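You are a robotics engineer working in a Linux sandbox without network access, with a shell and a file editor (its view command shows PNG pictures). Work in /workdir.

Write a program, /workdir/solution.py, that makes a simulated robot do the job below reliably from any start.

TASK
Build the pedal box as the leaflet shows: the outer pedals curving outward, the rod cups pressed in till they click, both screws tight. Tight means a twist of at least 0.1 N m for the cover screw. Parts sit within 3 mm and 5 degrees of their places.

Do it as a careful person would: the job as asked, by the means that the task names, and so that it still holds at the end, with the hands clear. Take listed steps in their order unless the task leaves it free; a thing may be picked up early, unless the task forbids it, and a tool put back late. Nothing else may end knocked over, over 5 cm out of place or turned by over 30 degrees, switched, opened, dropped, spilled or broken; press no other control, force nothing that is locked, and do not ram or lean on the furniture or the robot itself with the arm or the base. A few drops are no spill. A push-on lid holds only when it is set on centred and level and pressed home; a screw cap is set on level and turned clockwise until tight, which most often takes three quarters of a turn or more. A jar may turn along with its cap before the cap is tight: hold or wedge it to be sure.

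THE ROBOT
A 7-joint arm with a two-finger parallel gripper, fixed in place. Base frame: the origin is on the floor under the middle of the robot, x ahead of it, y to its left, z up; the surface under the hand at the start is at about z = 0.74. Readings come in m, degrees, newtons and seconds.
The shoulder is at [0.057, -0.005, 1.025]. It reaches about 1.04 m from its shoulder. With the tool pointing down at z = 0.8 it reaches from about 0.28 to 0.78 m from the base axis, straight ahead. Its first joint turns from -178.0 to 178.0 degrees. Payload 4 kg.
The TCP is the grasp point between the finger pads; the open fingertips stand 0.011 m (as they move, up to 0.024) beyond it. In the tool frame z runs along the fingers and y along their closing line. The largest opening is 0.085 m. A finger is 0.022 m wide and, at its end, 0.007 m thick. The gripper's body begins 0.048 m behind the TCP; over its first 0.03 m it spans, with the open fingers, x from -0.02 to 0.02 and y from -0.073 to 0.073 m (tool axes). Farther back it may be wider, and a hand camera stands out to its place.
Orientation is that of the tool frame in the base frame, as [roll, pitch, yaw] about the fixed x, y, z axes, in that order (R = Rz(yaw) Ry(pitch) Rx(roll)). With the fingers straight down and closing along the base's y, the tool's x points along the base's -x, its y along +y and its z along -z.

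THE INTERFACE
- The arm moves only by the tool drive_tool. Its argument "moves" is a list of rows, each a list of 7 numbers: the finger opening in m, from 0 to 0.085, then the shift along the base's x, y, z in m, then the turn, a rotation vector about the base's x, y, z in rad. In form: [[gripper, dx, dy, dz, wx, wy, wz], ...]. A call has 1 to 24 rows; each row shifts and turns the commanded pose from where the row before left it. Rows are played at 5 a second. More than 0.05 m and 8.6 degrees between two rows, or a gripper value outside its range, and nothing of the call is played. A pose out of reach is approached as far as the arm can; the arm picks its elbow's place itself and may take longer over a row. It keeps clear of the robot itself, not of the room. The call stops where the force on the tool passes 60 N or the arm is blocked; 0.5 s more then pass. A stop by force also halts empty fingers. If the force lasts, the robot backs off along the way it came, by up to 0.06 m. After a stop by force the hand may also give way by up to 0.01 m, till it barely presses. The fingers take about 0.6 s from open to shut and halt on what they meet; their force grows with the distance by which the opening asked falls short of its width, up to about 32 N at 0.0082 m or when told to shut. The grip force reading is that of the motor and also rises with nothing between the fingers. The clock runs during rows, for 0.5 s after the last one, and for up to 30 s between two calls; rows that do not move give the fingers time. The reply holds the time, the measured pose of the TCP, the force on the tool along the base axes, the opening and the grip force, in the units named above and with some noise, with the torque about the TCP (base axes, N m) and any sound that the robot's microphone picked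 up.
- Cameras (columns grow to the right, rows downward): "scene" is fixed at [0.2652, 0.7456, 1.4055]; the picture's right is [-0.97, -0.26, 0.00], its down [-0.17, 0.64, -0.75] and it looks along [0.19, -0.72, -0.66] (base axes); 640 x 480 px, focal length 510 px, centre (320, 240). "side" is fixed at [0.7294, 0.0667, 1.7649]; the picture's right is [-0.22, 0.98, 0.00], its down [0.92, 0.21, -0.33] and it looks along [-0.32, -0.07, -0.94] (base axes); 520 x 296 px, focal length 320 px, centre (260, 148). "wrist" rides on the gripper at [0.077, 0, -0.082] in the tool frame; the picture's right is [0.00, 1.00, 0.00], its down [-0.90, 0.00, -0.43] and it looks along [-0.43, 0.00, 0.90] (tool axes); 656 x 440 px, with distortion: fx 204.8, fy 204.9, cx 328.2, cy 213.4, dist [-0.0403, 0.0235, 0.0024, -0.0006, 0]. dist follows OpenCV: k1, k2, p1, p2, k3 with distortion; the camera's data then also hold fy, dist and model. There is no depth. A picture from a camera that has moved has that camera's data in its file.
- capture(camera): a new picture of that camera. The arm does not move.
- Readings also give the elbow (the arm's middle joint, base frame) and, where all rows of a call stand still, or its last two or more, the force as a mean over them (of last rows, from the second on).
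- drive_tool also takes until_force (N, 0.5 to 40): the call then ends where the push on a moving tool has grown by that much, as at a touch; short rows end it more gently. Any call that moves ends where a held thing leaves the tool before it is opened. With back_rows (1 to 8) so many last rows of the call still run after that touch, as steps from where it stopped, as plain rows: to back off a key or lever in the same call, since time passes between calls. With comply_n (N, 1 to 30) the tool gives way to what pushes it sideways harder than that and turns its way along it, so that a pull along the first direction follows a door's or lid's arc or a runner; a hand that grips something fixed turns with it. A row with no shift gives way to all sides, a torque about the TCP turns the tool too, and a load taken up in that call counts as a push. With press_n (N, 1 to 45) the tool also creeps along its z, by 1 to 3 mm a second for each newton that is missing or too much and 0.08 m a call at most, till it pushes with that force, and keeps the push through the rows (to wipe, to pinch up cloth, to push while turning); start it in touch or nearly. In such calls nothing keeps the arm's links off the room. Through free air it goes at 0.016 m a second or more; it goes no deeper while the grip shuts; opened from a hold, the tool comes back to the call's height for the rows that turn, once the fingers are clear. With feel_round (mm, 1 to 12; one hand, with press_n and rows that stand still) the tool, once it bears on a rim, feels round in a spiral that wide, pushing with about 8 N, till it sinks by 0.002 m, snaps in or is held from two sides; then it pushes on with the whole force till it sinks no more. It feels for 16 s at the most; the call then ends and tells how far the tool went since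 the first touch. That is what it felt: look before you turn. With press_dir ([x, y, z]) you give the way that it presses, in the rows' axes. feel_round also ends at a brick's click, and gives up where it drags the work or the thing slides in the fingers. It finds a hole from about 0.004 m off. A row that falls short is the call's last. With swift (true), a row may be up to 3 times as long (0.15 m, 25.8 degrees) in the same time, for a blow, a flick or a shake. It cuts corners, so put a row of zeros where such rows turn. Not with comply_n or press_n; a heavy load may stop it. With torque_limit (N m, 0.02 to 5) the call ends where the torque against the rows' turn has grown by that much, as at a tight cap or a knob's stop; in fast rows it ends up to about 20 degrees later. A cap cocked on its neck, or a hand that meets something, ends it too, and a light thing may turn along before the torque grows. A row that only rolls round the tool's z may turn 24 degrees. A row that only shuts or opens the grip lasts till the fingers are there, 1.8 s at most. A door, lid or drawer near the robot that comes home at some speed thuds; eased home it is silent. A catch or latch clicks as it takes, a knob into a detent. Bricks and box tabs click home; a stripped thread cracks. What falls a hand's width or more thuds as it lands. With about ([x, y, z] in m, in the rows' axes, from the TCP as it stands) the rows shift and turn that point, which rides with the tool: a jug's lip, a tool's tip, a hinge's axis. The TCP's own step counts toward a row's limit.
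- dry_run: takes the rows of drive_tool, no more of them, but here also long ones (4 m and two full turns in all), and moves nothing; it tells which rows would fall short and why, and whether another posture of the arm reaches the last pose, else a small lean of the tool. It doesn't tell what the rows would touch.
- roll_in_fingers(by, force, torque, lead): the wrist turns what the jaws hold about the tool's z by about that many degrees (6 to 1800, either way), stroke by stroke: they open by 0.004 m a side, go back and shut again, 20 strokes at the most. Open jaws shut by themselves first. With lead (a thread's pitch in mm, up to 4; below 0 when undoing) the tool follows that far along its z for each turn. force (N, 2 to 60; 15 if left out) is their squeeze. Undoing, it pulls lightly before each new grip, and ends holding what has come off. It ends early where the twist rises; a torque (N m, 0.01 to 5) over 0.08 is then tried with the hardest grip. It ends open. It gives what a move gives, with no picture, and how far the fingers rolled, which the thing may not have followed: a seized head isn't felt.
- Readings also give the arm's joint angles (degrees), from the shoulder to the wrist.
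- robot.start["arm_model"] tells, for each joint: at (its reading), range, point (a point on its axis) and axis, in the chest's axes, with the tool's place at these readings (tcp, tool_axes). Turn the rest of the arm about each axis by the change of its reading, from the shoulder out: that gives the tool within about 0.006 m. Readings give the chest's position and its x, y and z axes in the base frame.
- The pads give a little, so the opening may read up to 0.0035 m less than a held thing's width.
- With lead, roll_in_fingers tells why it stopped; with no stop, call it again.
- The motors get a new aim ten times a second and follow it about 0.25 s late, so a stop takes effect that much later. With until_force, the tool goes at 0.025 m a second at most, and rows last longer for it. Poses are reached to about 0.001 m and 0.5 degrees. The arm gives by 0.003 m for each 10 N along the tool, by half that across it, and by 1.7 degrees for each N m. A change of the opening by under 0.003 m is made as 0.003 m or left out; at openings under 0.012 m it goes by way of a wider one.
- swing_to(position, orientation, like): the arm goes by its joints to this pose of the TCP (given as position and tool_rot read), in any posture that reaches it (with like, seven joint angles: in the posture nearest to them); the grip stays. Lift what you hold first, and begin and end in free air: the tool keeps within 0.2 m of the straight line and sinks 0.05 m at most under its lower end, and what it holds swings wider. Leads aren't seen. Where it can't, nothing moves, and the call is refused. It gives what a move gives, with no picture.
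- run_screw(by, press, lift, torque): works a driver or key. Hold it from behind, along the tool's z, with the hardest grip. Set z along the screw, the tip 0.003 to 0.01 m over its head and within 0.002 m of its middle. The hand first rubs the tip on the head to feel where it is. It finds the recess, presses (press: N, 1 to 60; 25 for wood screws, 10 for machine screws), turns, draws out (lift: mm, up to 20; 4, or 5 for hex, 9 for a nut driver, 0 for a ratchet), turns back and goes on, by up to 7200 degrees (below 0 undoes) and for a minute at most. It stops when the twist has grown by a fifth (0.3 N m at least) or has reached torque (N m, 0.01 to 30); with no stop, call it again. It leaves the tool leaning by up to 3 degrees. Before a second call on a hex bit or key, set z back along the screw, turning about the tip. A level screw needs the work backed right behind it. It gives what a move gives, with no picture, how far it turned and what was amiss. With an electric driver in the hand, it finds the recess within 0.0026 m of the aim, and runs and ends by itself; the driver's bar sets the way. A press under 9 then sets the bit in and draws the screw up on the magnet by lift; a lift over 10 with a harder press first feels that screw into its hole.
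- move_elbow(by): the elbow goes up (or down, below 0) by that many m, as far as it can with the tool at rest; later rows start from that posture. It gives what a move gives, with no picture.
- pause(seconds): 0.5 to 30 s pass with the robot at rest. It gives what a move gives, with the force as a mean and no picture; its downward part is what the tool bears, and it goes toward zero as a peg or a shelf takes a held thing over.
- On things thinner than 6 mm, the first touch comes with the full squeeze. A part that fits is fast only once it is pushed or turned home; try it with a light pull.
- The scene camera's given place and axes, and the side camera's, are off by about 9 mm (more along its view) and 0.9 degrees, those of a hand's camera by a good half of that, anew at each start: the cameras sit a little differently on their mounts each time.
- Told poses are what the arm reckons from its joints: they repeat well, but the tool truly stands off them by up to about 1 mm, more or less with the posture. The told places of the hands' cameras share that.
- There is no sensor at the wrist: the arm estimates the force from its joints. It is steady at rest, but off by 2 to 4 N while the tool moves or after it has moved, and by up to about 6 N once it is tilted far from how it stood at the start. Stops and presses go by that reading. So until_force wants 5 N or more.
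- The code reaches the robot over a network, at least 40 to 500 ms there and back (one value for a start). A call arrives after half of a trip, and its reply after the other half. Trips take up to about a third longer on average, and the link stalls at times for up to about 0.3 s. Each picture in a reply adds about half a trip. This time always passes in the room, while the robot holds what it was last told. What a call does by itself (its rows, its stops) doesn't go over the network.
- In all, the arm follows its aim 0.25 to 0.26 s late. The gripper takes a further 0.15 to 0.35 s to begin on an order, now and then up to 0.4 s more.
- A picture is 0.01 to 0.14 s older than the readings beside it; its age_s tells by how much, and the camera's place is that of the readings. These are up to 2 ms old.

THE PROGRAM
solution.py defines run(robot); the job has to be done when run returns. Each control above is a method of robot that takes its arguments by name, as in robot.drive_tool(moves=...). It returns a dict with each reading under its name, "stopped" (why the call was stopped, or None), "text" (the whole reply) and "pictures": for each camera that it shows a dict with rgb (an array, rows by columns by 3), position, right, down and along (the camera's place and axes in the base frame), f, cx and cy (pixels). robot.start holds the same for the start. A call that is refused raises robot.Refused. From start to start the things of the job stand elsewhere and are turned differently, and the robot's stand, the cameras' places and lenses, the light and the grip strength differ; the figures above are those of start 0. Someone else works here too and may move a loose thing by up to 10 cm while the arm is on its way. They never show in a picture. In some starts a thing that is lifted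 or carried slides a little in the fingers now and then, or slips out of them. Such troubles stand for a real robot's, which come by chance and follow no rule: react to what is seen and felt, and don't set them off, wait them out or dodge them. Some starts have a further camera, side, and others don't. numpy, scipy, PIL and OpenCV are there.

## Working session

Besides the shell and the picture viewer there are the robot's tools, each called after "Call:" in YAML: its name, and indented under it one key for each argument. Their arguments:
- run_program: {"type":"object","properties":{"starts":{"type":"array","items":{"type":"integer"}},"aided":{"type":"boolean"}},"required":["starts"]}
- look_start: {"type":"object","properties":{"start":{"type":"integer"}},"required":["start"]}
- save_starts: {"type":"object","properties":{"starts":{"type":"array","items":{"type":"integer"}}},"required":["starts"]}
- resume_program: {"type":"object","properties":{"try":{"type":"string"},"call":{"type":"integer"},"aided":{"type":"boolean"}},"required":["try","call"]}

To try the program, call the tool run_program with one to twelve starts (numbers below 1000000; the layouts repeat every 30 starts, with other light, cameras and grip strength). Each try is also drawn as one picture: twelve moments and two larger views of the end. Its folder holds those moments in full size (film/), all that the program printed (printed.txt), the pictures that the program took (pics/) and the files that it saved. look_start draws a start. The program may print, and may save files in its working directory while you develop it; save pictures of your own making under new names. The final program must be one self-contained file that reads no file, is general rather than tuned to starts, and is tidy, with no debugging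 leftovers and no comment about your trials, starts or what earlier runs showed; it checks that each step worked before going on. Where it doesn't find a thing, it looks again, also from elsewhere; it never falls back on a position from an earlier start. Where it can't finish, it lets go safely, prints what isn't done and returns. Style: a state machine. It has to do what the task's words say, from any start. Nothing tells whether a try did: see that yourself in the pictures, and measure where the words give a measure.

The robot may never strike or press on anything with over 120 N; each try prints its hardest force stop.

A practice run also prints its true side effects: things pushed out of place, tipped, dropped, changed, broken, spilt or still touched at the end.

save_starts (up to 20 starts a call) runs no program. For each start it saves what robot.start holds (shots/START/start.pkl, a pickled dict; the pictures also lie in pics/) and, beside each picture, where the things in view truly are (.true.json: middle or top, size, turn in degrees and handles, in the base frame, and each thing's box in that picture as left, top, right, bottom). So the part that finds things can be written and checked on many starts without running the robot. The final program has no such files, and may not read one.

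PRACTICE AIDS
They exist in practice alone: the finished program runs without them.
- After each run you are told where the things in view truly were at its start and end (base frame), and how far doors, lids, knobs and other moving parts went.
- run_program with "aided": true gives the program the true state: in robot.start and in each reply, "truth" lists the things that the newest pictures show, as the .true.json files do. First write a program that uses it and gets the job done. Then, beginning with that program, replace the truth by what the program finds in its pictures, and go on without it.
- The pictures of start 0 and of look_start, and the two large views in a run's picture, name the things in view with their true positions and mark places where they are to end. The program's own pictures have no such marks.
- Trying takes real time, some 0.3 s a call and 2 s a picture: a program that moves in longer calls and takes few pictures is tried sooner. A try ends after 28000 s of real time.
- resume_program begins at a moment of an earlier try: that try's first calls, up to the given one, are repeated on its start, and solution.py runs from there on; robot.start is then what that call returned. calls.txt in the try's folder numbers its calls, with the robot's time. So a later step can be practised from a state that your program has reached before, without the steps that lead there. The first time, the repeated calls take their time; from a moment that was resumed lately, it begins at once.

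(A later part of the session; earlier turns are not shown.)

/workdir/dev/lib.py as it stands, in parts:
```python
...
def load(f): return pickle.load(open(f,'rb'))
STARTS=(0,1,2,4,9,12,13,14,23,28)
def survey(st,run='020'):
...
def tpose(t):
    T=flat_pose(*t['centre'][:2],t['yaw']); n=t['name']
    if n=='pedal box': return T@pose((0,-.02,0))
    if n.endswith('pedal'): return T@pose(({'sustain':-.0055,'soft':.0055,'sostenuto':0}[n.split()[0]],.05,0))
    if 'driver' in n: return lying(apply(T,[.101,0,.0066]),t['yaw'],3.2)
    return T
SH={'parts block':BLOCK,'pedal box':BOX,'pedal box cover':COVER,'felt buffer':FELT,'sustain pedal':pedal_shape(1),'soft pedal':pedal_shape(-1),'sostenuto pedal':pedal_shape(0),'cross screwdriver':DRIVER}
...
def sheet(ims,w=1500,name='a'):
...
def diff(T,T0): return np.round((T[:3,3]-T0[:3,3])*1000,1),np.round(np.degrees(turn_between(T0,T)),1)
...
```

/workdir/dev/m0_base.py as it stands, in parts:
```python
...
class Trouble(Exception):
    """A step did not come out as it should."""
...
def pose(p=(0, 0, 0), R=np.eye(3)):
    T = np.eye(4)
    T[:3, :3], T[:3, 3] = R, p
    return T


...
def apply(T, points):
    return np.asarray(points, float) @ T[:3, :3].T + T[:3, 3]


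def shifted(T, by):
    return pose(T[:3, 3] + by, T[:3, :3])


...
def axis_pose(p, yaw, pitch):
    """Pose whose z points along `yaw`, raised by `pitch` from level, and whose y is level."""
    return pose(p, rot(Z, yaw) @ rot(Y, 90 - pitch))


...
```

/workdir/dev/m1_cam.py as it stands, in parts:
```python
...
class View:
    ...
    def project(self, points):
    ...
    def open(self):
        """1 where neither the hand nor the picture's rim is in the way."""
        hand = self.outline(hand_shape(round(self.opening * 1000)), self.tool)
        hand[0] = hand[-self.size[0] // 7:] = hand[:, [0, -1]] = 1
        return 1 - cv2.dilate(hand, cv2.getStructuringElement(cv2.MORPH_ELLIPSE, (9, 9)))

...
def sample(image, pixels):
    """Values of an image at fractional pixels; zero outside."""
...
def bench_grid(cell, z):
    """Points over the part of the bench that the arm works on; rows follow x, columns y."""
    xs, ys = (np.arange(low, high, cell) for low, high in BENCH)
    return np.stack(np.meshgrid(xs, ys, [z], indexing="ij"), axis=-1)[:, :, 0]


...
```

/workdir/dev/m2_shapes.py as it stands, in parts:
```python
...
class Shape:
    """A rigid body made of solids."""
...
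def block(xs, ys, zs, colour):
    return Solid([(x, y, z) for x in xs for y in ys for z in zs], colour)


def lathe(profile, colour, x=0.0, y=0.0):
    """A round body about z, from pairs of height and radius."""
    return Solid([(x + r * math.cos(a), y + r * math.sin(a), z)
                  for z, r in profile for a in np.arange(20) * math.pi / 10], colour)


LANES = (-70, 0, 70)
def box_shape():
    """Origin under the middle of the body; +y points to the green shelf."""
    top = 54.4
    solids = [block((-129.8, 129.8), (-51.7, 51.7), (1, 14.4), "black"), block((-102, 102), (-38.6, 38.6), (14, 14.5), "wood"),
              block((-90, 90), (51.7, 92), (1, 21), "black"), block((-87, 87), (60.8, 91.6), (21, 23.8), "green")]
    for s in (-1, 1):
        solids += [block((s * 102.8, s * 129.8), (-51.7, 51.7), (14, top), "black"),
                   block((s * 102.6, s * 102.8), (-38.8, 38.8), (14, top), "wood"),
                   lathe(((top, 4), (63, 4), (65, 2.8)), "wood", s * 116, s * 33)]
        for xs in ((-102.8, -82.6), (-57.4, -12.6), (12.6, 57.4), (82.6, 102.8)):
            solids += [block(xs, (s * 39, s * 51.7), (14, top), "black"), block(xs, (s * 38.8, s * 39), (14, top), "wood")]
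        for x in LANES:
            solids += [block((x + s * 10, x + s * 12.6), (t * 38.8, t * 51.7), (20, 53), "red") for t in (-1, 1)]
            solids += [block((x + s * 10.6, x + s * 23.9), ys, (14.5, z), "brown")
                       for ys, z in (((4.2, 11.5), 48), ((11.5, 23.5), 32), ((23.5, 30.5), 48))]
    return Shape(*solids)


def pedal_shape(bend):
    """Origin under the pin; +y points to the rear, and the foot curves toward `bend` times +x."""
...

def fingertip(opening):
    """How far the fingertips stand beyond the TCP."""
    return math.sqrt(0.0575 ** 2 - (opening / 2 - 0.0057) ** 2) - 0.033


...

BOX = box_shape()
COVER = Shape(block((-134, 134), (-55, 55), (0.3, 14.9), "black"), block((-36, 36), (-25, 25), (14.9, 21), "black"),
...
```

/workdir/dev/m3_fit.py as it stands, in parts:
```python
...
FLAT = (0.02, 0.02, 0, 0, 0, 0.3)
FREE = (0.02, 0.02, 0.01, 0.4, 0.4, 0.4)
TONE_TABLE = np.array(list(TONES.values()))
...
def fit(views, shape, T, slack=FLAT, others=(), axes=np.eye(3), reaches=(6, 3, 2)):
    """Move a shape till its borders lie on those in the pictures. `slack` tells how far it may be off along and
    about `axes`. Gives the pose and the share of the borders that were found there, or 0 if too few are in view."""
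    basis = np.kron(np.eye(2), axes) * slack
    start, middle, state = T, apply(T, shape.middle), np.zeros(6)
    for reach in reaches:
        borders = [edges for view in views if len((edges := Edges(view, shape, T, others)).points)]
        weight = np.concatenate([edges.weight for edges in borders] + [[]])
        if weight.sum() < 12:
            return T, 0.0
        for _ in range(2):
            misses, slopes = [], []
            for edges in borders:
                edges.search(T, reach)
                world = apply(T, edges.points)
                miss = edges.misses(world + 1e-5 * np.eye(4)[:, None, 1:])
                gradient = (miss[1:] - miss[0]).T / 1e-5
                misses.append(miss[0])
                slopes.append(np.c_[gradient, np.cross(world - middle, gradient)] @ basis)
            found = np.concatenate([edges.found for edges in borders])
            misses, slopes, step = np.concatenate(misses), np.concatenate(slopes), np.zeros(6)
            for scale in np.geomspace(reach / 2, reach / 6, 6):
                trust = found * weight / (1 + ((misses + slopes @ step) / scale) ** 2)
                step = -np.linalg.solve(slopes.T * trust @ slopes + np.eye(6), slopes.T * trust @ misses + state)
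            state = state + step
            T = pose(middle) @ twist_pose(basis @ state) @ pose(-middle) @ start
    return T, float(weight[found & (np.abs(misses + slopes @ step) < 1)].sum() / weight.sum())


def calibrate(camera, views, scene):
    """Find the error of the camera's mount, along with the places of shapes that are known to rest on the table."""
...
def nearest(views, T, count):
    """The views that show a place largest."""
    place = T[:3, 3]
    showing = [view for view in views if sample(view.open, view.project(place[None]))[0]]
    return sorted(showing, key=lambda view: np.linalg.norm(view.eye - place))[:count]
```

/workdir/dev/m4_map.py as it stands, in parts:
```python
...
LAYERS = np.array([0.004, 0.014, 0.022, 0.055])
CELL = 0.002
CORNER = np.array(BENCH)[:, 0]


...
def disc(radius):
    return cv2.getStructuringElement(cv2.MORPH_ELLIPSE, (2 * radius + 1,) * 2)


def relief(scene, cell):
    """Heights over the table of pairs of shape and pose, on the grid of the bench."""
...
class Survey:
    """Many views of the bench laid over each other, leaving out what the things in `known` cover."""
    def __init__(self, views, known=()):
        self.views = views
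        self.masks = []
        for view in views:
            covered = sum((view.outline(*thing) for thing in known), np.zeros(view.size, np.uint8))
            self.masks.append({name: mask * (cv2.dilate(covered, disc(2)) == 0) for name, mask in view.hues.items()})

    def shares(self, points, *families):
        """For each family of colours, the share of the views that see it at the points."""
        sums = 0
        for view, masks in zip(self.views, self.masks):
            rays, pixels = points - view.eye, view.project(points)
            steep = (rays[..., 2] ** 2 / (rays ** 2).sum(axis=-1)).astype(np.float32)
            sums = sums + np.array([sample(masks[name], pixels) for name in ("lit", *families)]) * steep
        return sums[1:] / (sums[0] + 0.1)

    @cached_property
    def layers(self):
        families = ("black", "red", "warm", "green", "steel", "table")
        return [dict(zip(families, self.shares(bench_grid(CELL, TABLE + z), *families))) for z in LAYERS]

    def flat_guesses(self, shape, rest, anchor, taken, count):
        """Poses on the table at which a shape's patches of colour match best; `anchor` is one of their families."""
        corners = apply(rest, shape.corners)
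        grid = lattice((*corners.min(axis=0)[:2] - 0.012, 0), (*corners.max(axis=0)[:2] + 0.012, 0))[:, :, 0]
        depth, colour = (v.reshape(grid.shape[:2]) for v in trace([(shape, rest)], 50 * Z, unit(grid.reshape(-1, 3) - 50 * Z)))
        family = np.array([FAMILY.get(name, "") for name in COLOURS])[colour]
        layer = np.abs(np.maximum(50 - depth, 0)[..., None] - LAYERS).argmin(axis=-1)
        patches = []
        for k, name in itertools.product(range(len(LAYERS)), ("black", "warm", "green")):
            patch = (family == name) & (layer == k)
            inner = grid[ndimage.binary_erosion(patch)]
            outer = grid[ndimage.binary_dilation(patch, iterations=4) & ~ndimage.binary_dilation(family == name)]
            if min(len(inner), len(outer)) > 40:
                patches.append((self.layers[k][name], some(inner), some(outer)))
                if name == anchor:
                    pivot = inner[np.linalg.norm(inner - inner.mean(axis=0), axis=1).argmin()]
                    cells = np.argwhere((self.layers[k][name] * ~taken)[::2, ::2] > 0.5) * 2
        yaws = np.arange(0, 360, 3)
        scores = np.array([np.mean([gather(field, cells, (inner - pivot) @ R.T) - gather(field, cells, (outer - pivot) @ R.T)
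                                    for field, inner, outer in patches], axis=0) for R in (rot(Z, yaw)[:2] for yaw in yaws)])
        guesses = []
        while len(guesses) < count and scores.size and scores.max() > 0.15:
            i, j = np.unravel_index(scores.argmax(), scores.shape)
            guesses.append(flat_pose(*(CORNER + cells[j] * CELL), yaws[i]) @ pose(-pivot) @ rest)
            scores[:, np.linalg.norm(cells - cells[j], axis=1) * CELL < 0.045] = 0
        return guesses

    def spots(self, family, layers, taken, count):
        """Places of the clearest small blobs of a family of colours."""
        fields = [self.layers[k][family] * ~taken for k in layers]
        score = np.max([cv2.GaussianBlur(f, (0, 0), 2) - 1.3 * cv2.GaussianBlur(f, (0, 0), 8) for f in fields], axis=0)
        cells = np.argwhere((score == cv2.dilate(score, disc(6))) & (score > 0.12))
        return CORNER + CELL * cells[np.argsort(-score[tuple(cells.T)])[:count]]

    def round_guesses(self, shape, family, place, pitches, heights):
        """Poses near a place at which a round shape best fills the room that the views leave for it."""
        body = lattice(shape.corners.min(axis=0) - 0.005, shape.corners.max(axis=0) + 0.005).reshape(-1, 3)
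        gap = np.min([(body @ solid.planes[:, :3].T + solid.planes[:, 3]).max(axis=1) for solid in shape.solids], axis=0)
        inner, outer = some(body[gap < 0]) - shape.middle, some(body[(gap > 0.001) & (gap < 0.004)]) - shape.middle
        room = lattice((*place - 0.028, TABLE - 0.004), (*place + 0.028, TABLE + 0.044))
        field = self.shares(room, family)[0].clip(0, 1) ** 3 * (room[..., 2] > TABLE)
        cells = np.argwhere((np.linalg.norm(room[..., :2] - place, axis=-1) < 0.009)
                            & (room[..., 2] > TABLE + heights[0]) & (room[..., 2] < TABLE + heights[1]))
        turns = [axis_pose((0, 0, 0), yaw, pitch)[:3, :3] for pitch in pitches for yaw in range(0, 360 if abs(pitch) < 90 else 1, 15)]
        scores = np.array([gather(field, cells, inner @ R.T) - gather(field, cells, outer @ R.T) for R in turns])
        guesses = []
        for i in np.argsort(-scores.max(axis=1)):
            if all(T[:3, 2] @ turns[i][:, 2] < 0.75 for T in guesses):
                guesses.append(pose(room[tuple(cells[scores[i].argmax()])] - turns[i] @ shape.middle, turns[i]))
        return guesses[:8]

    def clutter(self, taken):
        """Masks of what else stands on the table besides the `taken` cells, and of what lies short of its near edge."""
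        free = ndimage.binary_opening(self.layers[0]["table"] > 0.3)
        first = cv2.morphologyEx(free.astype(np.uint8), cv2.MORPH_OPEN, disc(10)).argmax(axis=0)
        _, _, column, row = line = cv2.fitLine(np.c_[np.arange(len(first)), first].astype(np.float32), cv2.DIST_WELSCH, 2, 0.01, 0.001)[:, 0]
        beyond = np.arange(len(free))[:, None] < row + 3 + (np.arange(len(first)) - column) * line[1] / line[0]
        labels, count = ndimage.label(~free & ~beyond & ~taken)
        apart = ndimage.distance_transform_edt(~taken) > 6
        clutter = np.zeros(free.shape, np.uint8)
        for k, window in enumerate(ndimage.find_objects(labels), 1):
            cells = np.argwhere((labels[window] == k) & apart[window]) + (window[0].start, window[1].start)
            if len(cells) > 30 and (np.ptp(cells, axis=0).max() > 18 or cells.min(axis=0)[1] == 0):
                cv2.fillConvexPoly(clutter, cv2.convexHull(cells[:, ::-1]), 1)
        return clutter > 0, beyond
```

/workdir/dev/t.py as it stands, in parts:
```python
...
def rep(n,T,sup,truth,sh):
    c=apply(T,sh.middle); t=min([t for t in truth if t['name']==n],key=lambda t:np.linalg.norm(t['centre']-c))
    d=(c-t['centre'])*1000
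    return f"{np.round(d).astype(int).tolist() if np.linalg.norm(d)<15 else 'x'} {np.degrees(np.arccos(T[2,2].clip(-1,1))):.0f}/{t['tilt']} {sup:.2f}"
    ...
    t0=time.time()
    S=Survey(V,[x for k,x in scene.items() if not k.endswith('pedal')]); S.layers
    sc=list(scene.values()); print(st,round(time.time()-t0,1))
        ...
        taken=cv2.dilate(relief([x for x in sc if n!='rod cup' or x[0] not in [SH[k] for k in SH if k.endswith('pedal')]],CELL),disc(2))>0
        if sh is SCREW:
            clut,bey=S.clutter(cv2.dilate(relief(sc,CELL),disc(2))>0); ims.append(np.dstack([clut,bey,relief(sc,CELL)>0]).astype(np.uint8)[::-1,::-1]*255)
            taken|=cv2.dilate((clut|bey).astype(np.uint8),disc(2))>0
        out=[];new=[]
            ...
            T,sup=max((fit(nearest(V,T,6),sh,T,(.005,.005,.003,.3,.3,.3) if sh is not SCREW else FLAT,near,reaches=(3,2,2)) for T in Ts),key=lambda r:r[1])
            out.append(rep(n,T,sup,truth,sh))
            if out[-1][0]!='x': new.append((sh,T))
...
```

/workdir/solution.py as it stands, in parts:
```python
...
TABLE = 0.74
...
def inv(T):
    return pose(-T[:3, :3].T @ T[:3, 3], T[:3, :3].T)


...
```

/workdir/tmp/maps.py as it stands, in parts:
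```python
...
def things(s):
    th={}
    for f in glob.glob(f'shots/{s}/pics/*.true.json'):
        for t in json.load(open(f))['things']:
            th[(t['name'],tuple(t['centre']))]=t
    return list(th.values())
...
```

View /workdir/tmp/a.png

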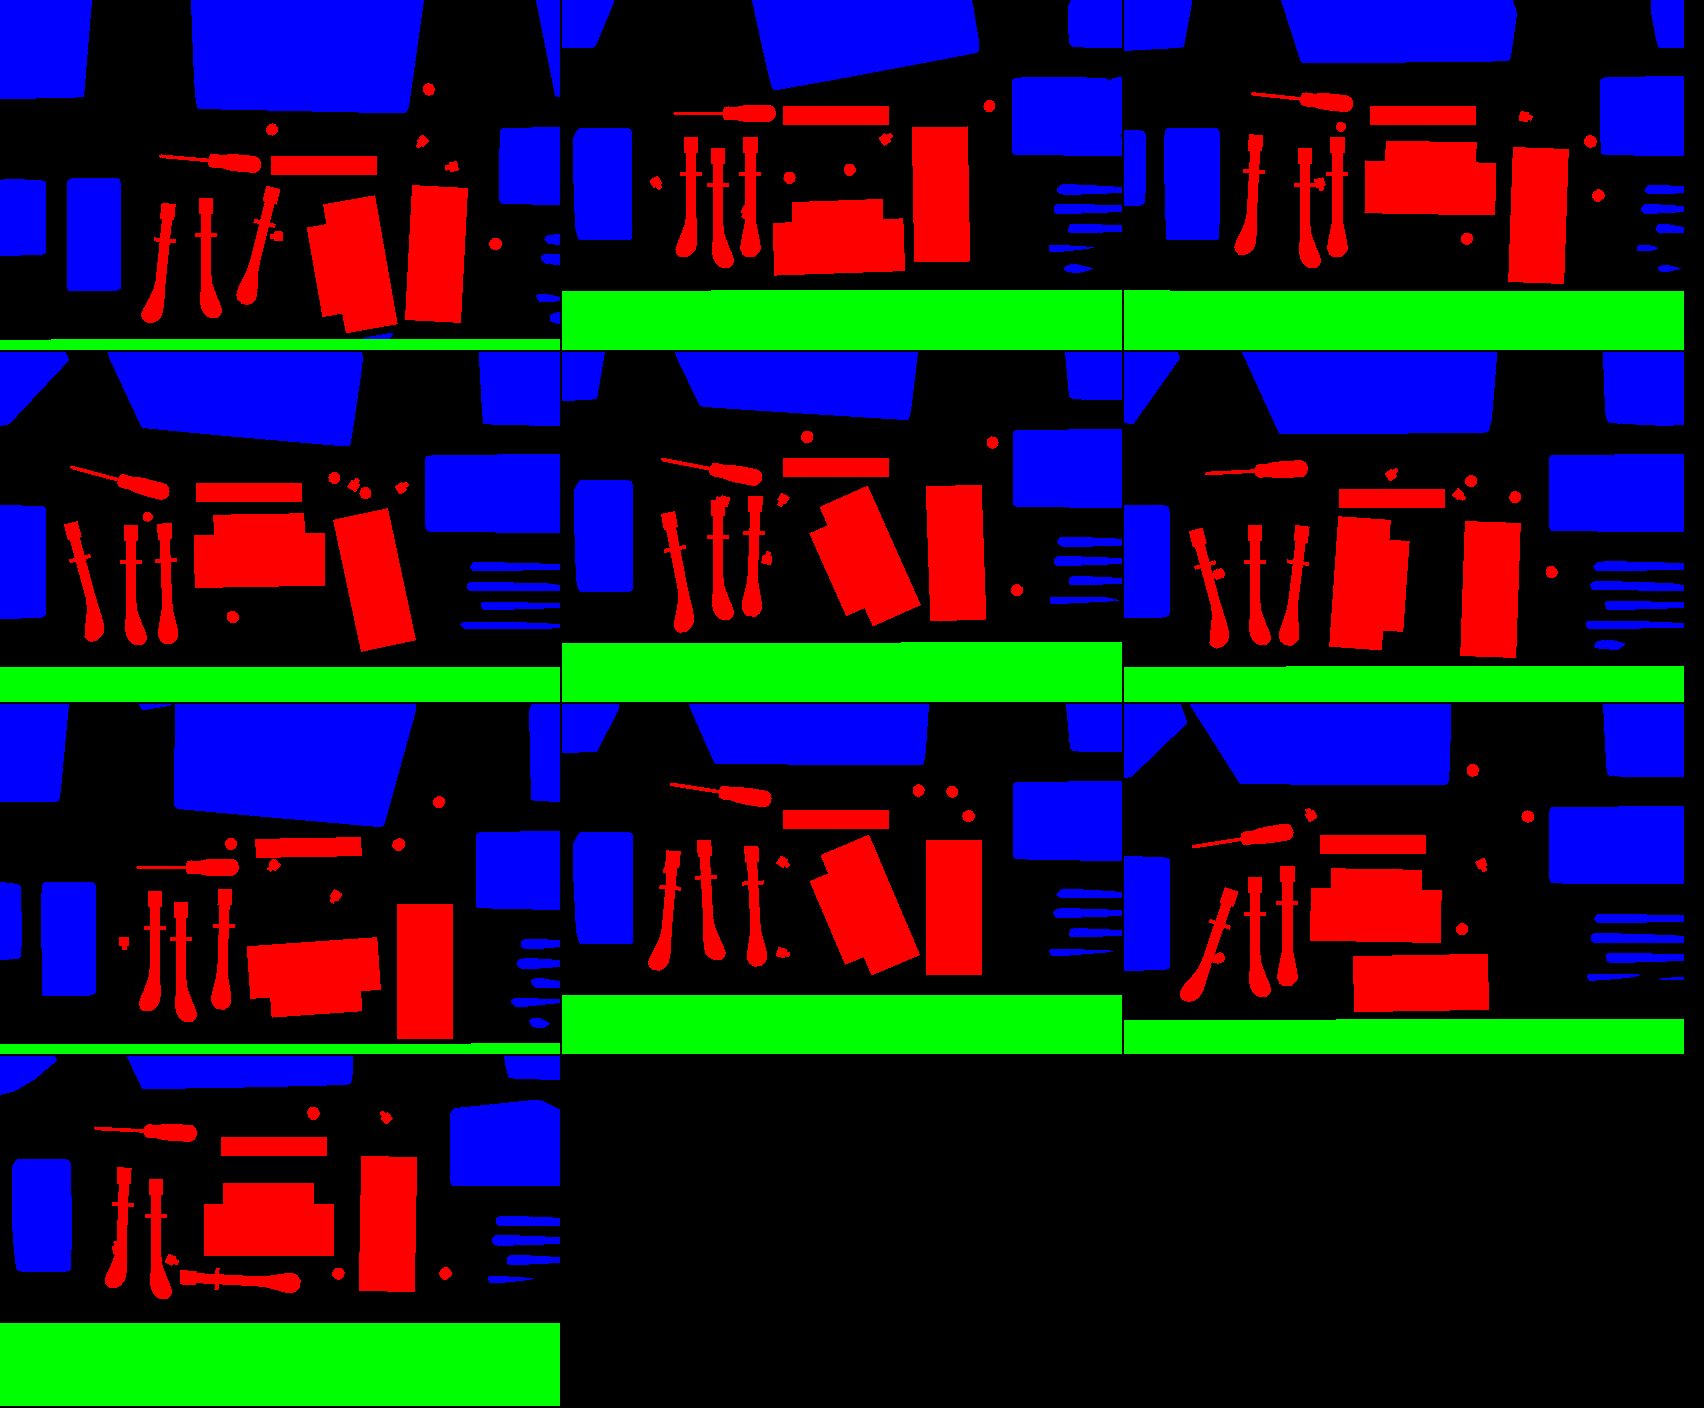

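```bash
cd /workdir/dev && python - <<'E'
s=open('m4_map.py').read()
a=s.index("    @cached_property\n    def layers"); b=s.index("    def flat_guesses")
s=s[:a]+'''    def layer(self, k, family):
        if k not in self.layers:
            self.layers[k] = dict(zip(self.masks[0], self.shares(bench_grid(CELL, TABLE + LAYERS[k]), *self.masks[0])))
        return self.layers[k][family]

'''+s[b:]
s=s.replace("        self.masks = []\n","        self.masks, self.layers = [], {}\n")
s=s.replace('self.layers[k][name]','self.layer(k, name)').replace('self.layers[k][family] * ~','self.layer(k, family) * ~')
s=s.replace('self.layers[0]["table"] > 0.3','(self.layer(0, "table") > 0.3) & (self.layer(0, "steel") < 0.7)')
s=s.replace("        return guesses[:8]","        self.q=scores.max()\n        return guesses[:8]")
open('m4_map.py','w').write(s)
s=open('t.py').read()
s=s.replace("; S.layers","")
s=s.replace("if sh is SCREW:\n        ","if sh is SCREW:\n            S=Survey(V,sc)\n        ")
s=s.replace("out.append(rep(n,T,sup,truth,sh))","out.append(rep(n,T,sup,truth,sh)+f' q{S.q:.2f}')")
open('t.py','w').write(s)
E
python t.py 0 10 | sed 's/\[[^]]*\]/OK/g; s/ [0-9]*\/[0-9]* / /g'
```

```text
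0 0.3
    felt  1.2 OK 0.98 q0.72 | OK 0.78 q0.58 | OK 0.86 q0.62 | x 0.65 q0.36 | x 0.24 q0.14
    rod c 2.4 OK 1.00 q0.68 | OK 0.99 q0.68 | OK 0.99 q0.71 | x 0.39 q0.38 | x 0.68 q0.41 | x 0.19 q0.34
    cover 1.1 OK 0.81 q0.66 | OK 0.70 q0.67 | x 0.90 q0.28 | x 0.21 q0.21 | x 0.20 q0.17 | x 0.19 q0.09
1 0.4
    felt  1.7 OK 0.85 q0.71 | OK 0.93 q0.68 | OK 0.86 q0.70 | x 0.47 q0.38 | x 0.30 q0.04
    rod c 2.9 OK 0.95 q0.56 | OK 0.99 q0.66 | OK 0.99 q0.71 | x 0.08 q0.44 | x 0.54 q0.40 | x 0.07 q0.34
    cover 1.6 OK 0.82 q0.69 | OK 0.82 q0.63 | x 0.37 q0.36 | x 0.46 q0.46 | x 0.59 q0.45 | x 0.51 q0.44
2 0.3
    felt  1.5 OK 0.86 q0.63 | OK 0.72 q0.63 | OK 0.74 q0.60 | x 0.42 q0.31 | x 0.38 q0.05
    rod c 2.3 OK 0.90 q0.68 | OK 0.86 q0.65 | OK 0.87 q0.69 | x 0.52 q0.28 | x 0.36 q0.23 | x 0.45 q0.46
    cover 1.2 OK 0.69 q0.63 | OK 0.71 q0.60 | x 0.42 q0.43 | x 0.45 q0.47 | x 0.49 q0.45 | x 0.08 q0.29
4 0.2
    felt  1.4 OK 0.97 q0.72 | OK 0.92 q0.71 | OK 0.96 q0.71 | x 0.41 q0.43 | x 0.46 q0.32
    rod c 1.8 OK 1.00 q0.67 | OK 0.99 q0.69 | OK 0.97 q0.69 | x 0.54 q0.41 | x 0.20 q0.27 | x 0.43 q0.26
    cover 1.5 OK 0.85 q0.73 | OK 0.81 q0.62 | x 0.64 q0.45 | x 0.73 q0.38 | x 0.67 q0.39 | x 0.70 q0.32
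9 0.3
    felt  1.4 OK 0.91 q0.67 | OK 0.95 q0.66 | OK 0.85 q0.70 | x 0.45 q0.40 | x 0.38 q0.04
    rod c 2.9 OK 0.99 q0.59 | OK 0.99 q0.72 | OK 1.00 q0.72 | x 0.50 q0.41 | x 0.31 q0.31 | x 0.43 q0.42
    cover 1.3 OK 0.73 q0.61 | OK 0.81 q0.53 | x 0.70 q0.46 | x 0.55 q0.44 | x 0.44 q0.34 | x 0.43 q0.18
12 0.2
    felt  1.3 OK 0.94 q0.71 | OK 0.97 q0.71 | OK 0.96 q0.70 | x 0.43 q0.43 | x 0.49 q0.31
    rod c 2.2 OK 0.99 q0.71 | OK 0.99 q0.68 | OK 0.88 q0.63 | x 0.63 q0.50 | x 0.22 q0.24 | x 0.29 q0.17
    cover 1.4 OK 0.83 q0.73 | OK 0.83 q0.55 | x 0.58 q0.34 | x 0.64 q0.36 | x 0.56 q0.30 | x 0.63 q0.36
13 0.2
    felt  1.3 OK 0.91 q0.71 | OK 0.79 q0.68 | OK 0.77 q0.65 | x 0.55 q0.39 | x 0.10 q0.10
    rod c 2.2 OK 1.00 q0.69 | OK 0.99 q0.63 | OK 0.98 q0.63 | x 0.60 q0.43 | x 0.22 q0.20 | x 0.36 q0.31
    cover 1.1 OK 0.83 q0.76 | OK 0.71 q0.65 | x 0.59 q0.32 | x 0.20 q0.13 | x 0.17 q0.12 | x 0.19 q0.20
14 0.2
    felt  1.2 OK 0.90 q0.68 | OK 0.84 q0.66 | OK 0.72 q0.68 | x 0.53 q0.41 | x 0.36 q0.05
    rod c 2.6 OK 0.97 q0.54 | OK 0.94 q0.72 | OK 0.91 q0.69 | x 0.20 q0.48 | x 0.50 q0.42 | x 0.37 q0.40
    cover 1.3 OK 0.69 q0.74 | OK 0.83 q0.69 | x 0.52 q0.43 | x 0.48 q0.49 | x 0.40 q0.49 | x 0.71 q0.38
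23 0.2
    felt  1.4 OK 0.77 q0.72 | OK 0.80 q0.68 | OK 0.77 q0.67 | x 0.42 q0.39 | x 0.39 q0.32
    rod c 1.8 OK 0.99 q0.69 | OK 0.98 q0.68 | OK 0.87 q0.54 | x 0.59 q0.40 | x 0.19 q0.14 | x 0.32 q0.20
    cover 1.1 OK 0.85 q0.66 | OK 0.83 q0.62 | x 0.71 q0.44 | x 0.59 q0.41 | x 0.43 q0.24 | x 0.10 q0.07
28 0.2
    felt  1.3 OK 0.79 q0.71 | OK 0.76 q0.67 | OK 0.74 q0.66 | x 0.50 q0.34 | x 0.32 q0.03
    rod c 2.3 OK 0.97 q0.59 | OK 0.98 q0.62 | OK 0.96 q0.71 | x 0.14 q0.35 | x 0.59 q0.31 | x 0.42 q0.32
    cover 1.3 OK 0.83 q0.62 | OK 0.85 q0.55 | x 0.48 q0.53 | x 0.51 q0.54 | x 0.48 q0.43 | x 0.71 q0.36
```

```bash
cd /workdir/dev && cat > t2.py <<'E'
from lib import *
seen={}
for st in STARTS:
    s,cam,V,truth=survey(st)
    for t in truth:
        if t['name'] not in SH: seen.setdefault(t['name'],[]).append((st,t['centre'],t['size'],t['yaw']))
for k,v in seen.items(): print(k,len(v),v[0])
s,cam,V,truth=survey(2)
sheet([V[i].rgb[:,:,::-1] for i in (1,9,0,12)],1320)
E
python t2.py
```

```text
rod cup 30 (0, [0.654, -0.164, 0.749], [0.018, 0.018, 0.024], 139.0)
hammer head 49 (0, [0.514, 0.489, 0.778], [0.011, 0.077, 0.04], 180.0)
cover screw 20 (0, [0.605, -0.098, 0.744], [0.011, 0.011, 0.025], -63.0)
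leaflet 10 (0, [0.812, 0.073, 0.873], [0.42, 0.193, 0.265], -91.0)
yellow plug 10 (0, [0.459, -0.429, 0.747], [0.014, 0.014, 0.052], 0.0)
red plug 10 (0, [0.42, -0.423, 0.747], [0.014, 0.014, 0.048], 0.0)
black plug 10 (0, [0.342, -0.411, 0.747], [0.014, 0.014, 0.048], 0.0)
blue plug 9 (0, [0.381, -0.451, 0.747], [0.014, 0.014, 0.048], 0.0)
peg board 2 (0, [0.47, 0.49, 0.761], [0.1, 0.22, 0.042], -90.0)
white plug 8 (1, [0.402, -0.341, 0.747], [0.016, 0.014, 0.051], 0.0)
```

View /workdir/tmp/a.png

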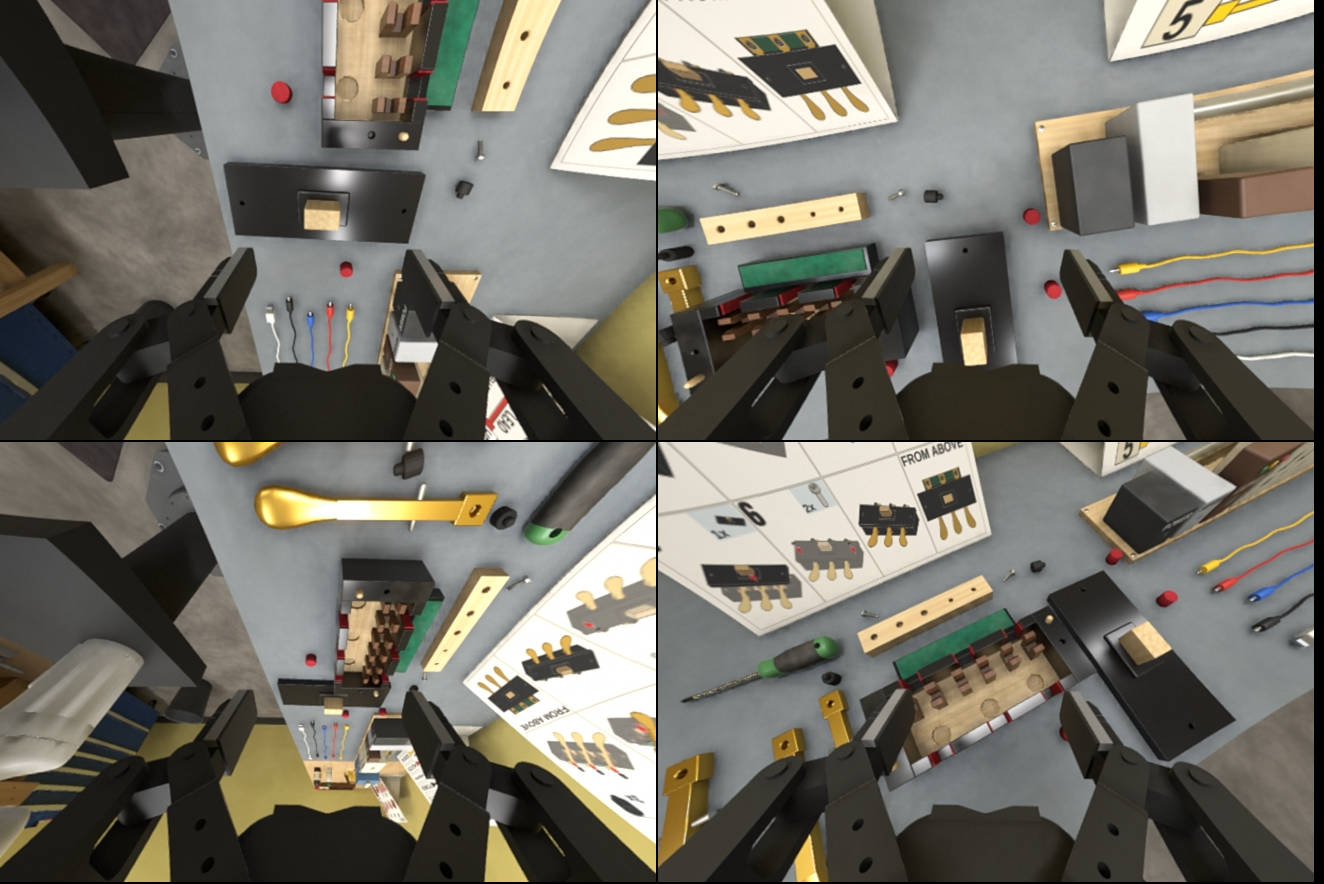

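```bash
cd /workdir
ls runs/020_start9 runs/020_start9/pics | head -30; head -5 runs/020_start9/calls.txt; du -sh runs; df -h . | tail -1; python - <<'E'
import pickle
s,rs=pickle.load(open('runs/020_start9/survey.pkl','rb'))
print(rs[0].keys()); print(rs[0]['arm'].keys()); print(rs[0]['arm']['text']); print(rs[0]['text']); print(s.keys())
E
grep -h -i "stop\|heard\|short\|reach" runs/0{05,07,08,09,11,12,15,16,17}*/printed.txt | grep -o "\[['\"].*\]$" | sed 's/[0-9.]\+/N/g' | sort | uniq -c | sort -rn | cut -c1-260 | head -20
```

```text
runs/020_start9:
cal.pkl
calls.txt
film
film.png
pics
printed.txt
solution.py
survey.pkl

runs/020_start9/pics:
000_scene.json
000_scene.png
000_side.json
000_side.png
000_wrist.json
000_wrist.png
004_wrist.json
004_wrist.png
008_wrist.json
008_wrist.png
012_wrist.json
012_wrist.png
015_wrist.json
015_wrist.png
019_wrist.json
019_wrist.png
023_wrist.json
023_wrist.png
026_wrist.json
1 4.9 s swing_to
2 6.1 s pause
3 6.3 s capture
4 10.0 s swing_to
5 11.2 s pause
573M	runs
/dev/vda        252G  2.1G   80G   3% /
dict_keys(['stopped', 'text', 'taken', 'truth', 'pictures', 'arm'])
dict_keys(['stopped', 'text', 'time', 'position', 'tool_rot', 'ft_force', 'mean force', 'torque', 'gripper_width', 'finger_force', 'joint angles', 'elbow', 'chest position', 'chest axes'])
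time: 6.1
position: [0.5001, 0.2153, 0.9582]
tool_rot: [-179.9, 24.9, 89.9]
ft_force: [0.0, 1.3, 0.5]
mean force: [0.03, 1.28, 0.41]
torque: [-0.23, 0.16, 0.2]
gripper_width: 0.0852
finger_force: 0.1
joint angles: [37.6, 39.3, -0.5, 71.5, 19.6, 85.6, 47.4]
elbow: [0.274, 0.1578, 1.3499]
chest position: [0.0, -0.0001, 1.0247]
chest axes: [[1.0, 0.0, 0.0], [0.0, 1.0, 0.0], [0.0, 0.0, 1.0]]
taken
dict_keys(['stopped', 'text', 'time', 'position', 'tool_rot', 'ft_force', 'torque', 'gripper_width', 'finger_force', 'joint angles', 'elbow', 'chest position', 'chest axes', 'truth', 'pictures', 'arm_model'])
      9 ['stops so far: N, the hardest at N N']
      6 ['stops so far: N, the hardest at N N', "stopped in row N: the force on the tool changed by as much as was asked; the commanded pose now lies on the row's line, as far along as the tool got"]
      6 ["stopped in row N: the force on the tool changed by as much as was asked; the commanded pose now lies on the row's line, as far along as the tool got"]
      5 ['mean force: [N, -N, N]', 'stops so far: N, the hardest at N N']
      4 ['mean force: [-N, N, N]', 'stops so far: N, the hardest at N N']
      4 ['mean force: [-N, -N, N]', 'stops so far: N, the hardest at N N']
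      2 ['mean force: [N, N, N]', 'stops so far: N, the hardest at N N']
      2 ['mean force: [N, -N, -N]', 'stops so far: N, the hardest at N N', 'fingers rolled: N', 'strokes: N']
      2 ['mean force: [-N, N, -N]', 'stops so far: N, the hardest at N N']
      1 ['out of reach, approached as far as the arm can: row N (row N: joint N, N at its end (N is at the shoulder); short by N m and N degrees)', 'stops so far: N, the hardest at N N']
      1 ['mean force: [N, -N, -N]', 'stops so far: N, the hardest at N N']
      1 ['mean force: [N, -N, -N]', 'stops so far: N, the hardest at N N', 'fingers rolled: N', 'strokes: N', 'stopped: the twist at the wrist rose to the torque asked for']
      1 ['mean force: [-N, N, N]', 'stops so far: N, the hardest at N N', 'fingers rolled: N', 'strokes: N']
      1 ['mean force: [-N, -N, N]', 'heard: snap', 'stops so far: N, the hardest at N N']
      1 ['mean force: [-N, -N, -N]', 'stops so far: N, the hardest at N N']
```

```bash
cd /workdir/dev && python - <<'E'
s=open('m4_map.py').read()
s=s.replace('''"""Poses near a place at which a round shape best fills the room that the views leave for it."""''','''"""Poses near a place at which a round shape best fills the room that the views leave for it, and how well."""''')
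s=s.replace("        self.q=scores.max()\n        return guesses[:8]","        return guesses, scores.max()")
s+='''
    def heights(self, clutter):
        """Upper bounds for the clutter's heights: it ends below the lines of sight that pass on to bare table."""
        heights = np.zeros(clutter.shape, np.float32)
        cells, bare = np.argwhere(clutter), (~clutter).astype(np.uint8)
        for z in np.arange(0.016, 0.28, 0.012):
            heights[tuple(cells.T)] = z
            points, sights = np.c_[CORNER + cells * CELL, np.full(len(cells), TABLE + z)], 0
            for view, masks in zip(self.views, self.masks):
                if view.eye[2] > TABLE + z + 0.03:
                    landing = view.eye + (points - view.eye) * (view.eye[2] - TABLE) / (view.eye[2] - TABLE - z)
                    sights += sample(masks["table"], view.project(points)) * sample(bare, (landing[:, 1::-1] - CORNER[::-1]) / CELL)
            cells = cells[sights + np.zeros(len(cells)) < 0.9]
        labels, _ = ndimage.label(clutter)
        for k, (_, columns) in enumerate(ndimage.find_objects(labels), 1):
            if (columns.stop - columns.start) * CELL > 0.38:
                leaflet = labels == k
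                heights[leaflet] = np.minimum(heights, 0.012 + LEAFLET_SLOPE * CELL * np.cumsum(leaflet, axis=0))[leaflet]
        return heights
'''
s=s.replace("CELL = 0.002\n","CELL = 0.002\nLEAFLET_SLOPE = 1.6\n",1)
open('m4_map.py','w').write(s)
s=open('m3_fit.py').read()
s=s.replace("        if weight.sum() < 12:\n            return T, 0.0\n","        if weight.sum() < 12:\n            return T, None\n        weight *= min(1, 40 / weight.sum())\n")
s=s.replace("or 0 if too few","or None if too few")
open('m3_fit.py','w').write(s)
E
cat > m5_world.py <<'E'


# ---------------------------------------------------------------- the things and where they are

class Kind:
    """A sort of thing. The pads close along `across` on its `contacts` (mm), and then read about `reading`."""

    def __init__(self, name, shape, family, width=0, reading=(0, 0), contacts=(), across=Y, rest=np.eye(4), leans=(0,)):
        self.name, self.shape, self.family = name, shape, family
        self.width, self.reading = width / 1000, np.array(reading) / 1000
        self.contacts, self.across = np.array(contacts) / 1000, across
        self.rest, self.leans = rest, leans
        self.round = len(leans) > 1


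def on_axis(*heights):
    return [(0, 0, z) for z in heights]


LEANS = (0, -20, 20, -35, 35, -45, -55)
BOX = Kind("box", box_shape(), "green", 48, (42, 52), [(0, y, z) for y in (9, 26) for z in (26, 42)], X)
COVER = Kind("cover", cover_shape(), "warm", 29, (25, 32), [(x, 0, z) for x in (-6, 6) for z in (36, 50)])
BLOCK = Kind("parts block", Shape(block((-105, 105), (-18, 18), (0.5, 22), "wood")), "warm")
DRIVER = Kind("screwdriver", driver_shape(), "green", 34, (28, 37), on_axis(146, 154, 162),
              rest=axis_pose((0, 0, 0.0066), 0, 3.2), leans=(-55, -50))
PEDALS = [Kind(name, pedal_shape(bend), "warm", 18, (15, 20.5), [(0, y, z) for y in (-48, -36) for z in (4, 10)], X)
          for name, bend in (("soft pedal", -1), ("middle pedal", 0), ("sustain pedal", 1))]
FELT = Kind("felt", Shape(lathe(((0, 11), (18, 11)), "red")), "red", 22, (13, 23.5), on_axis(11, 15),
            rest=axis_pose((0, 0, 0), 0, 90), leans=LEANS)
CUP = Kind("rod cup", cup_shape(), "black", 18, (9, 20), on_axis(4, 8, 12), rest=axis_pose((0, 0, 0.009), 0, 0), leans=LEANS)
SCREW = Kind("screw", screw_shape(), "steel", 10.5, (8, 12), on_axis(1.3), rest=axis_pose((0, 0, 0.0052), 0, 8), leans=LEANS)
LARGE = [BOX, COVER, BLOCK, DRIVER, *PEDALS]
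COUNTS = {**dict.fromkeys(LARGE, 1), FELT: 3, CUP: 3, SCREW: 2}
LOOSE_POSES = {FELT: ((90, 0), (0.007, 0.013)), CUP: (range(-90, 91, 30), (0.007, 0.026)), SCREW: ((8,), (0.003, 0.005))}

FELT_SEATS = [pose((x / 1000, -0.025, 0.010)) for x in LANES]
PEDAL_SEATS = [pose((x / 1000, 0.0175, 0.028)) for x in LANES]
CUP_SEAT = pose((0, 0.058, 0.015))
COVER_SEAT = pose((0, 0, 0.056))
SCREW_SEATS = [pose((x, 0, 0.015)) for x in (-0.116, 0.116)]


class Thing:
    """One thing. Once it is built in, it rides on its `base` at the `seat`."""

    def __init__(self, kind, T):
        self.kind, self.shape = kind, kind.shape
        self.base, self.seat, self.own = None, None, T

    @property
    def T(self):
        return self.base.T @ self.own if self.base else self.own

    @T.setter
    def T(self, T):
        self.own = inv(self.base.T) @ T if self.base else T

    @property
    def middle(self):
        return apply(self.T, self.shape.middle)

    def build_in(self, base, seat, T):
        self.base, self.seat = base, seat
        self.T = T


class World:
    """What is on the bench."""

    def __init__(self):
        self.things = []
        self.clutter = self.beyond = None

    def all(self, *kinds):
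        return [thing for thing in self.things if thing.kind in kinds]

    def one(self, kind):
        if not self.all(kind):
            raise Trouble(f"the {kind.name} is not to be seen")
        return self.all(kind)[0]

    def loose(self, *kinds):
        return [thing for thing in self.all(*kinds) if not thing.base]

    def seated(self, base, seat):
        return next((thing for thing in self.things if thing.base is base and thing.seat is seat), None)

    def missing(self):
        return [kind.name for kind, count in COUNTS.items() if len(self.all(kind)) < count]

    def scene(self, *without, near=None):
        return [(thing.shape, thing.T) for thing in self.things if thing not in without
                and (near is None or np.linalg.norm(thing.middle - near.middle) < thing.shape.radius + near.shape.radius + 0.06)]

    def footprint(self, margin, *without):
        return cv2.dilate(relief(self.scene(*without), CELL), disc(margin)) > 0

    def refit(self, thing, views, slack=FLAT, reaches=(6, 3, 2), least=0.4):
        """Correct a thing's pose by the views, if they show it there."""
        T, support = fit(views, thing.shape, thing.T, slack, self.scene(thing, near=thing), reaches=reaches)
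        if support is None or support < least:
            return False
        thing.T = T
        return True

    def refit_box(self, views):
        """Correct the box's pose, by the cover once that is on."""
        box = self.one(BOX)
        cover = self.seated(box, COVER_SEAT)
        if not cover:
            return self.refit(box, views, least=0.3)
        held = cover.own
        seen = self.refit(cover, views)
        box.T, cover.own = cover.T @ inv(held), held
        return seen

    def find_large(self, views, least):
        """Keep the large things that are where they were, and search for the others."""
        for thing in self.loose(*LARGE):
            close = nearest(views, thing.T, 8)
            if not (self.refit_box(close) if thing.kind is BOX else self.refit(thing, close, least=least + 0.12)):
                if thing.kind is BOX:
                    self.search(Survey(views), [BOX], least)
                else:
                    self.things.remove(thing)
        survey = Survey(views)
        for kinds in ([BOX], [COVER], [BLOCK], [DRIVER], PEDALS):
            self.search(survey, [kind for kind in kinds if not self.all(kind)], least)

    def search(self, survey, kinds, least):
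        known, found = self.all(*kinds), []
        riders = [thing for thing in self.things if known and thing.base]
        taken = self.footprint(2, *known, *riders)
        for kind in kinds:
            for T in survey.flat_guesses(kind.shape, kind.rest, kind.family, taken, 5):
                others = [(thing.shape, T @ inv(known[0].T) @ thing.T) for thing in riders]
                T, support = fit(nearest(survey.views, T, 8), kind.shape, T, FLAT, others, reaches=(8, 4, 2))
                found.append((support or 0, Thing(kind, T)))
        for support, thing in sorted(found, key=lambda pair: -pair[0]):
            if known:
                known[0].T = thing.T
                return
            if support > least - 0.15 * (thing.kind in (BOX, BLOCK)) and not self.all(thing.kind) and all(
                    np.linalg.norm(thing.middle - other.middle) > 0.03 for other in self.all(*kinds)):
                self.things.append(thing)

    def find_small(self, survey, kind, taken):
        """Search for the loose things of a small kind."""
        pitches, heights = LOOSE_POSES[kind]
        wanted, found = COUNTS[kind] - len(self.all(kind)), []
        for place in survey.spots(kind.family, (0,) if kind is SCREW else (1, 2), taken, wanted + 2) if wanted else ():
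            guesses, fill = survey.round_guesses(kind.shape, kind.family, place, pitches, heights)
            views, others = nearest(survey.views, guesses[0], 6), self.scene(near=Thing(kind, guesses[0]))
            T, support = max((fit(views, kind.shape, T, TUMBLED, others, reaches=(3, 2, 2)) if kind is CUP else
                              fit(views, kind.shape, resting(kind, T), FLAT, others, reaches=(3, 2, 2))
                              for T in guesses[:8 if kind is CUP else 4]), key=lambda pair: pair[1] or 0)
            found.append(((support or 0) * fill, Thing(kind, T)))
        for score, thing in sorted(found, key=lambda pair: -pair[0]):
            if score > 0.36 and len(self.all(kind)) < COUNTS[kind] and all(
                    np.linalg.norm(thing.middle - other.middle) > 0.008 for other in self.all(kind)):
                self.things.append(thing)

    def take_stock(self, views):
        """Find all that is loose anew, and the clutter."""
        self.things = [thing for thing in self.things if thing.base or thing.kind in LARGE]
        self.find_large(views, 0.55)
        pedals = self.loose(*PEDALS)
        survey = Survey(views, self.scene(*pedals))
        for kind in (FELT, CUP):
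            self.find_small(survey, kind, self.footprint(1, *self.all(*PEDALS)))
        survey = Survey(views, self.scene())
        clutter, self.beyond = survey.clutter(self.footprint(2))
        self.clutter = survey.heights(clutter)
        self.find_small(survey, SCREW, self.footprint(1) | self.beyond | (cv2.dilate(self.clutter, disc(2)) > 0))


def resting(kind, T):
    """A round thing's pose, set down so that it just touches the table."""
    return shifted(T, (TABLE - apply(T, kind.shape.corners)[:, 2].min()) * Z)
E
python - <<'E'
s=open('m2_shapes.py').read()
i=s.index('BOX = box_shape()')
s=s[:i].rstrip()+'\n'
s=s.replace('def fingertip(','''def cover_shape():
    return Shape(block((-134, 134), (-55, 55), (0.3, 14.9), "black"), block((-36, 36), (-25, 25), (14.9, 21), "black"),
                 block((-21.6, 21.6), (-13.8, 13.8), (21, 55.3), "wood"))


def cup_shape():
    """Origin at the shoulder; the stem points to -z."""
    return Shape(lathe(((0, 8), (1, 9), (14.5, 9), (15.5, 8)), "black"), lathe(((-8.5, 3.4), (-7.5, 4.2), (0, 4.2)), "black"))


def screw_shape():
    """Origin under the head; the shank points to -z."""
    return Shape(lathe(((0, 5.25), (2.5, 5.25), (4.5, 3.2)), "steel"), lathe(((-20, 1.5), (-18, 2.5), (0, 2.5)), "steel"))


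def driver_shape():
    """Origin at the tip; +z points to the handle's end."""
    return Shape(lathe(((0, 0.8), (4, 2.6), (13, 2.6)), "black"), lathe(((13, 2.6), (101, 2.6)), "steel"),
                 lathe(((100.5, 7), (103, 11.3), (110, 13), (126, 12.3)), "lime"),
                 lathe(((126, 12.3), (140, 15), (155, 16), (188, 16)), "grey"),
                 lathe(((188, 16), (195, 15), (201, 11), (204, 4)), "lime"))


def fingertip(''')
s=s.replace("top = 54.4","top = 54.8")
open('m2_shapes.py','w').write(s)
s=open('m3_fit.py').read()
s=s.replace("FREE = (0.02, 0.02, 0.01, 0.4, 0.4, 0.4)","TUMBLED = (0.005, 0.005, 0.003, 0.3, 0.3, 0.3)")
open('m3_fit.py','w').write(s)
s=open('lib.py').read()
import re
s=re.sub(r"SH=\{.*\}\n","KD={'parts block':BLOCK,'pedal box':BOX,'pedal box cover':COVER,'felt buffer':FELT,'sustain pedal':PEDALS[2],'soft pedal':PEDALS[0],'sostenuto pedal':PEDALS[1],'cross screwdriver':DRIVER,'rod cup':CUP,'cover screw':SCREW}\nSH={k:v.shape for k,v in KD.items() if v not in (CUP,SCREW)}\n",s)
s+='''
def compare(w,truth):
    out=[]
    for n,k in KD.items():
        ts=[t for t in truth if t['name']==n]
        for th in w.all(k):
            if k.round and k is not DRIVER: d=min((th.middle-t['centre'] for t in ts),key=np.linalg.norm)
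            else: d=th.T[:3,3]-tpose(ts[0])[:3,3]
            if np.linalg.norm(d[:2])>.003: out.append(f'{k.name} {np.round(d*1000).astype(int).tolist()}')
    return out,w.missing()
'''
open('lib.py','w').write(s)
E
cat > t.py <<'E'
from lib import *
ims=[]
for st in STARTS[int(sys.argv[1]):int(sys.argv[2])]:
    s,cam,V,truth=survey(st); old=cam.correction; cam.correction=np.eye(4)
    w=World(); t0=time.time(); w.find_large(V,.3); t1=time.time(); c=compare(w,truth)[0]
    calibrate(cam,V,[(t.shape,t.T) for t in w.all(BOX,COVER,*PEDALS)]); t2=time.time()
    w.take_stock(V); print(st,np.round([t1-t0,t2-t1,time.time()-t2],1),diff(cam.correction,old)[0],[x for x in c if int(eval(x[x.index('['):])[0]**2+eval(x[x.index('['):])[1]**2)>200],compare(w,truth))
    H=np.maximum(w.clutter,relief(w.scene(),CELL)); ims.append(cv2.applyColorMap((np.sqrt(H/.28)*255).astype(np.uint8),cv2.COLORMAP_TURBO)[::-1,::-1])
    pickle.dump(([(t.kind.name,t.T) for t in w.things],w.clutter,w.beyond),open(f'../runs/020_start{st}/world.pkl','wb'))
sheet(ims,1700)
E
python t.py 0 10
```

```text
0 [6.5 4.1 5.7] [-0.1  0.2 -0. ] [] ([], [])
1 [5.4 4.1 6.6] [-0.1 -0.1 -0.1] [] ([], [])
2 [5.1 4.6 5.9] [ 0.2 -0.3 -0.2] [] ([], [])
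4 [5.5 3.  7.3] [0.3 0.  0.2] [] ([], [])
9 [5.3 3.5 6.5] [-0.2 -0.   0. ] [] ([], [])
12 [5.9 4.7 6.3] [-0.2  0.1 -0.1] ['soft pedal [7, -183, 0]', 'middle pedal [-91, 170, 0]'] (['soft pedal [4, -185, 0]'], ['middle pedal'])
13 [6.2 1.8 9.1] [ 0.  -0.   0.2] ['soft pedal [459, -770, 0]'] ([], [])
14 [5.6 3.6 6.5] [-0.1 -0.  -0.1] [] ([], [])
23 [5.8 4.5 6.4] [-0.   0.2 -0.1] [] ([], [])
28 [5.  4.3 6. ] [-0.   0.  -0.1] [] ([], ['felt'])
```

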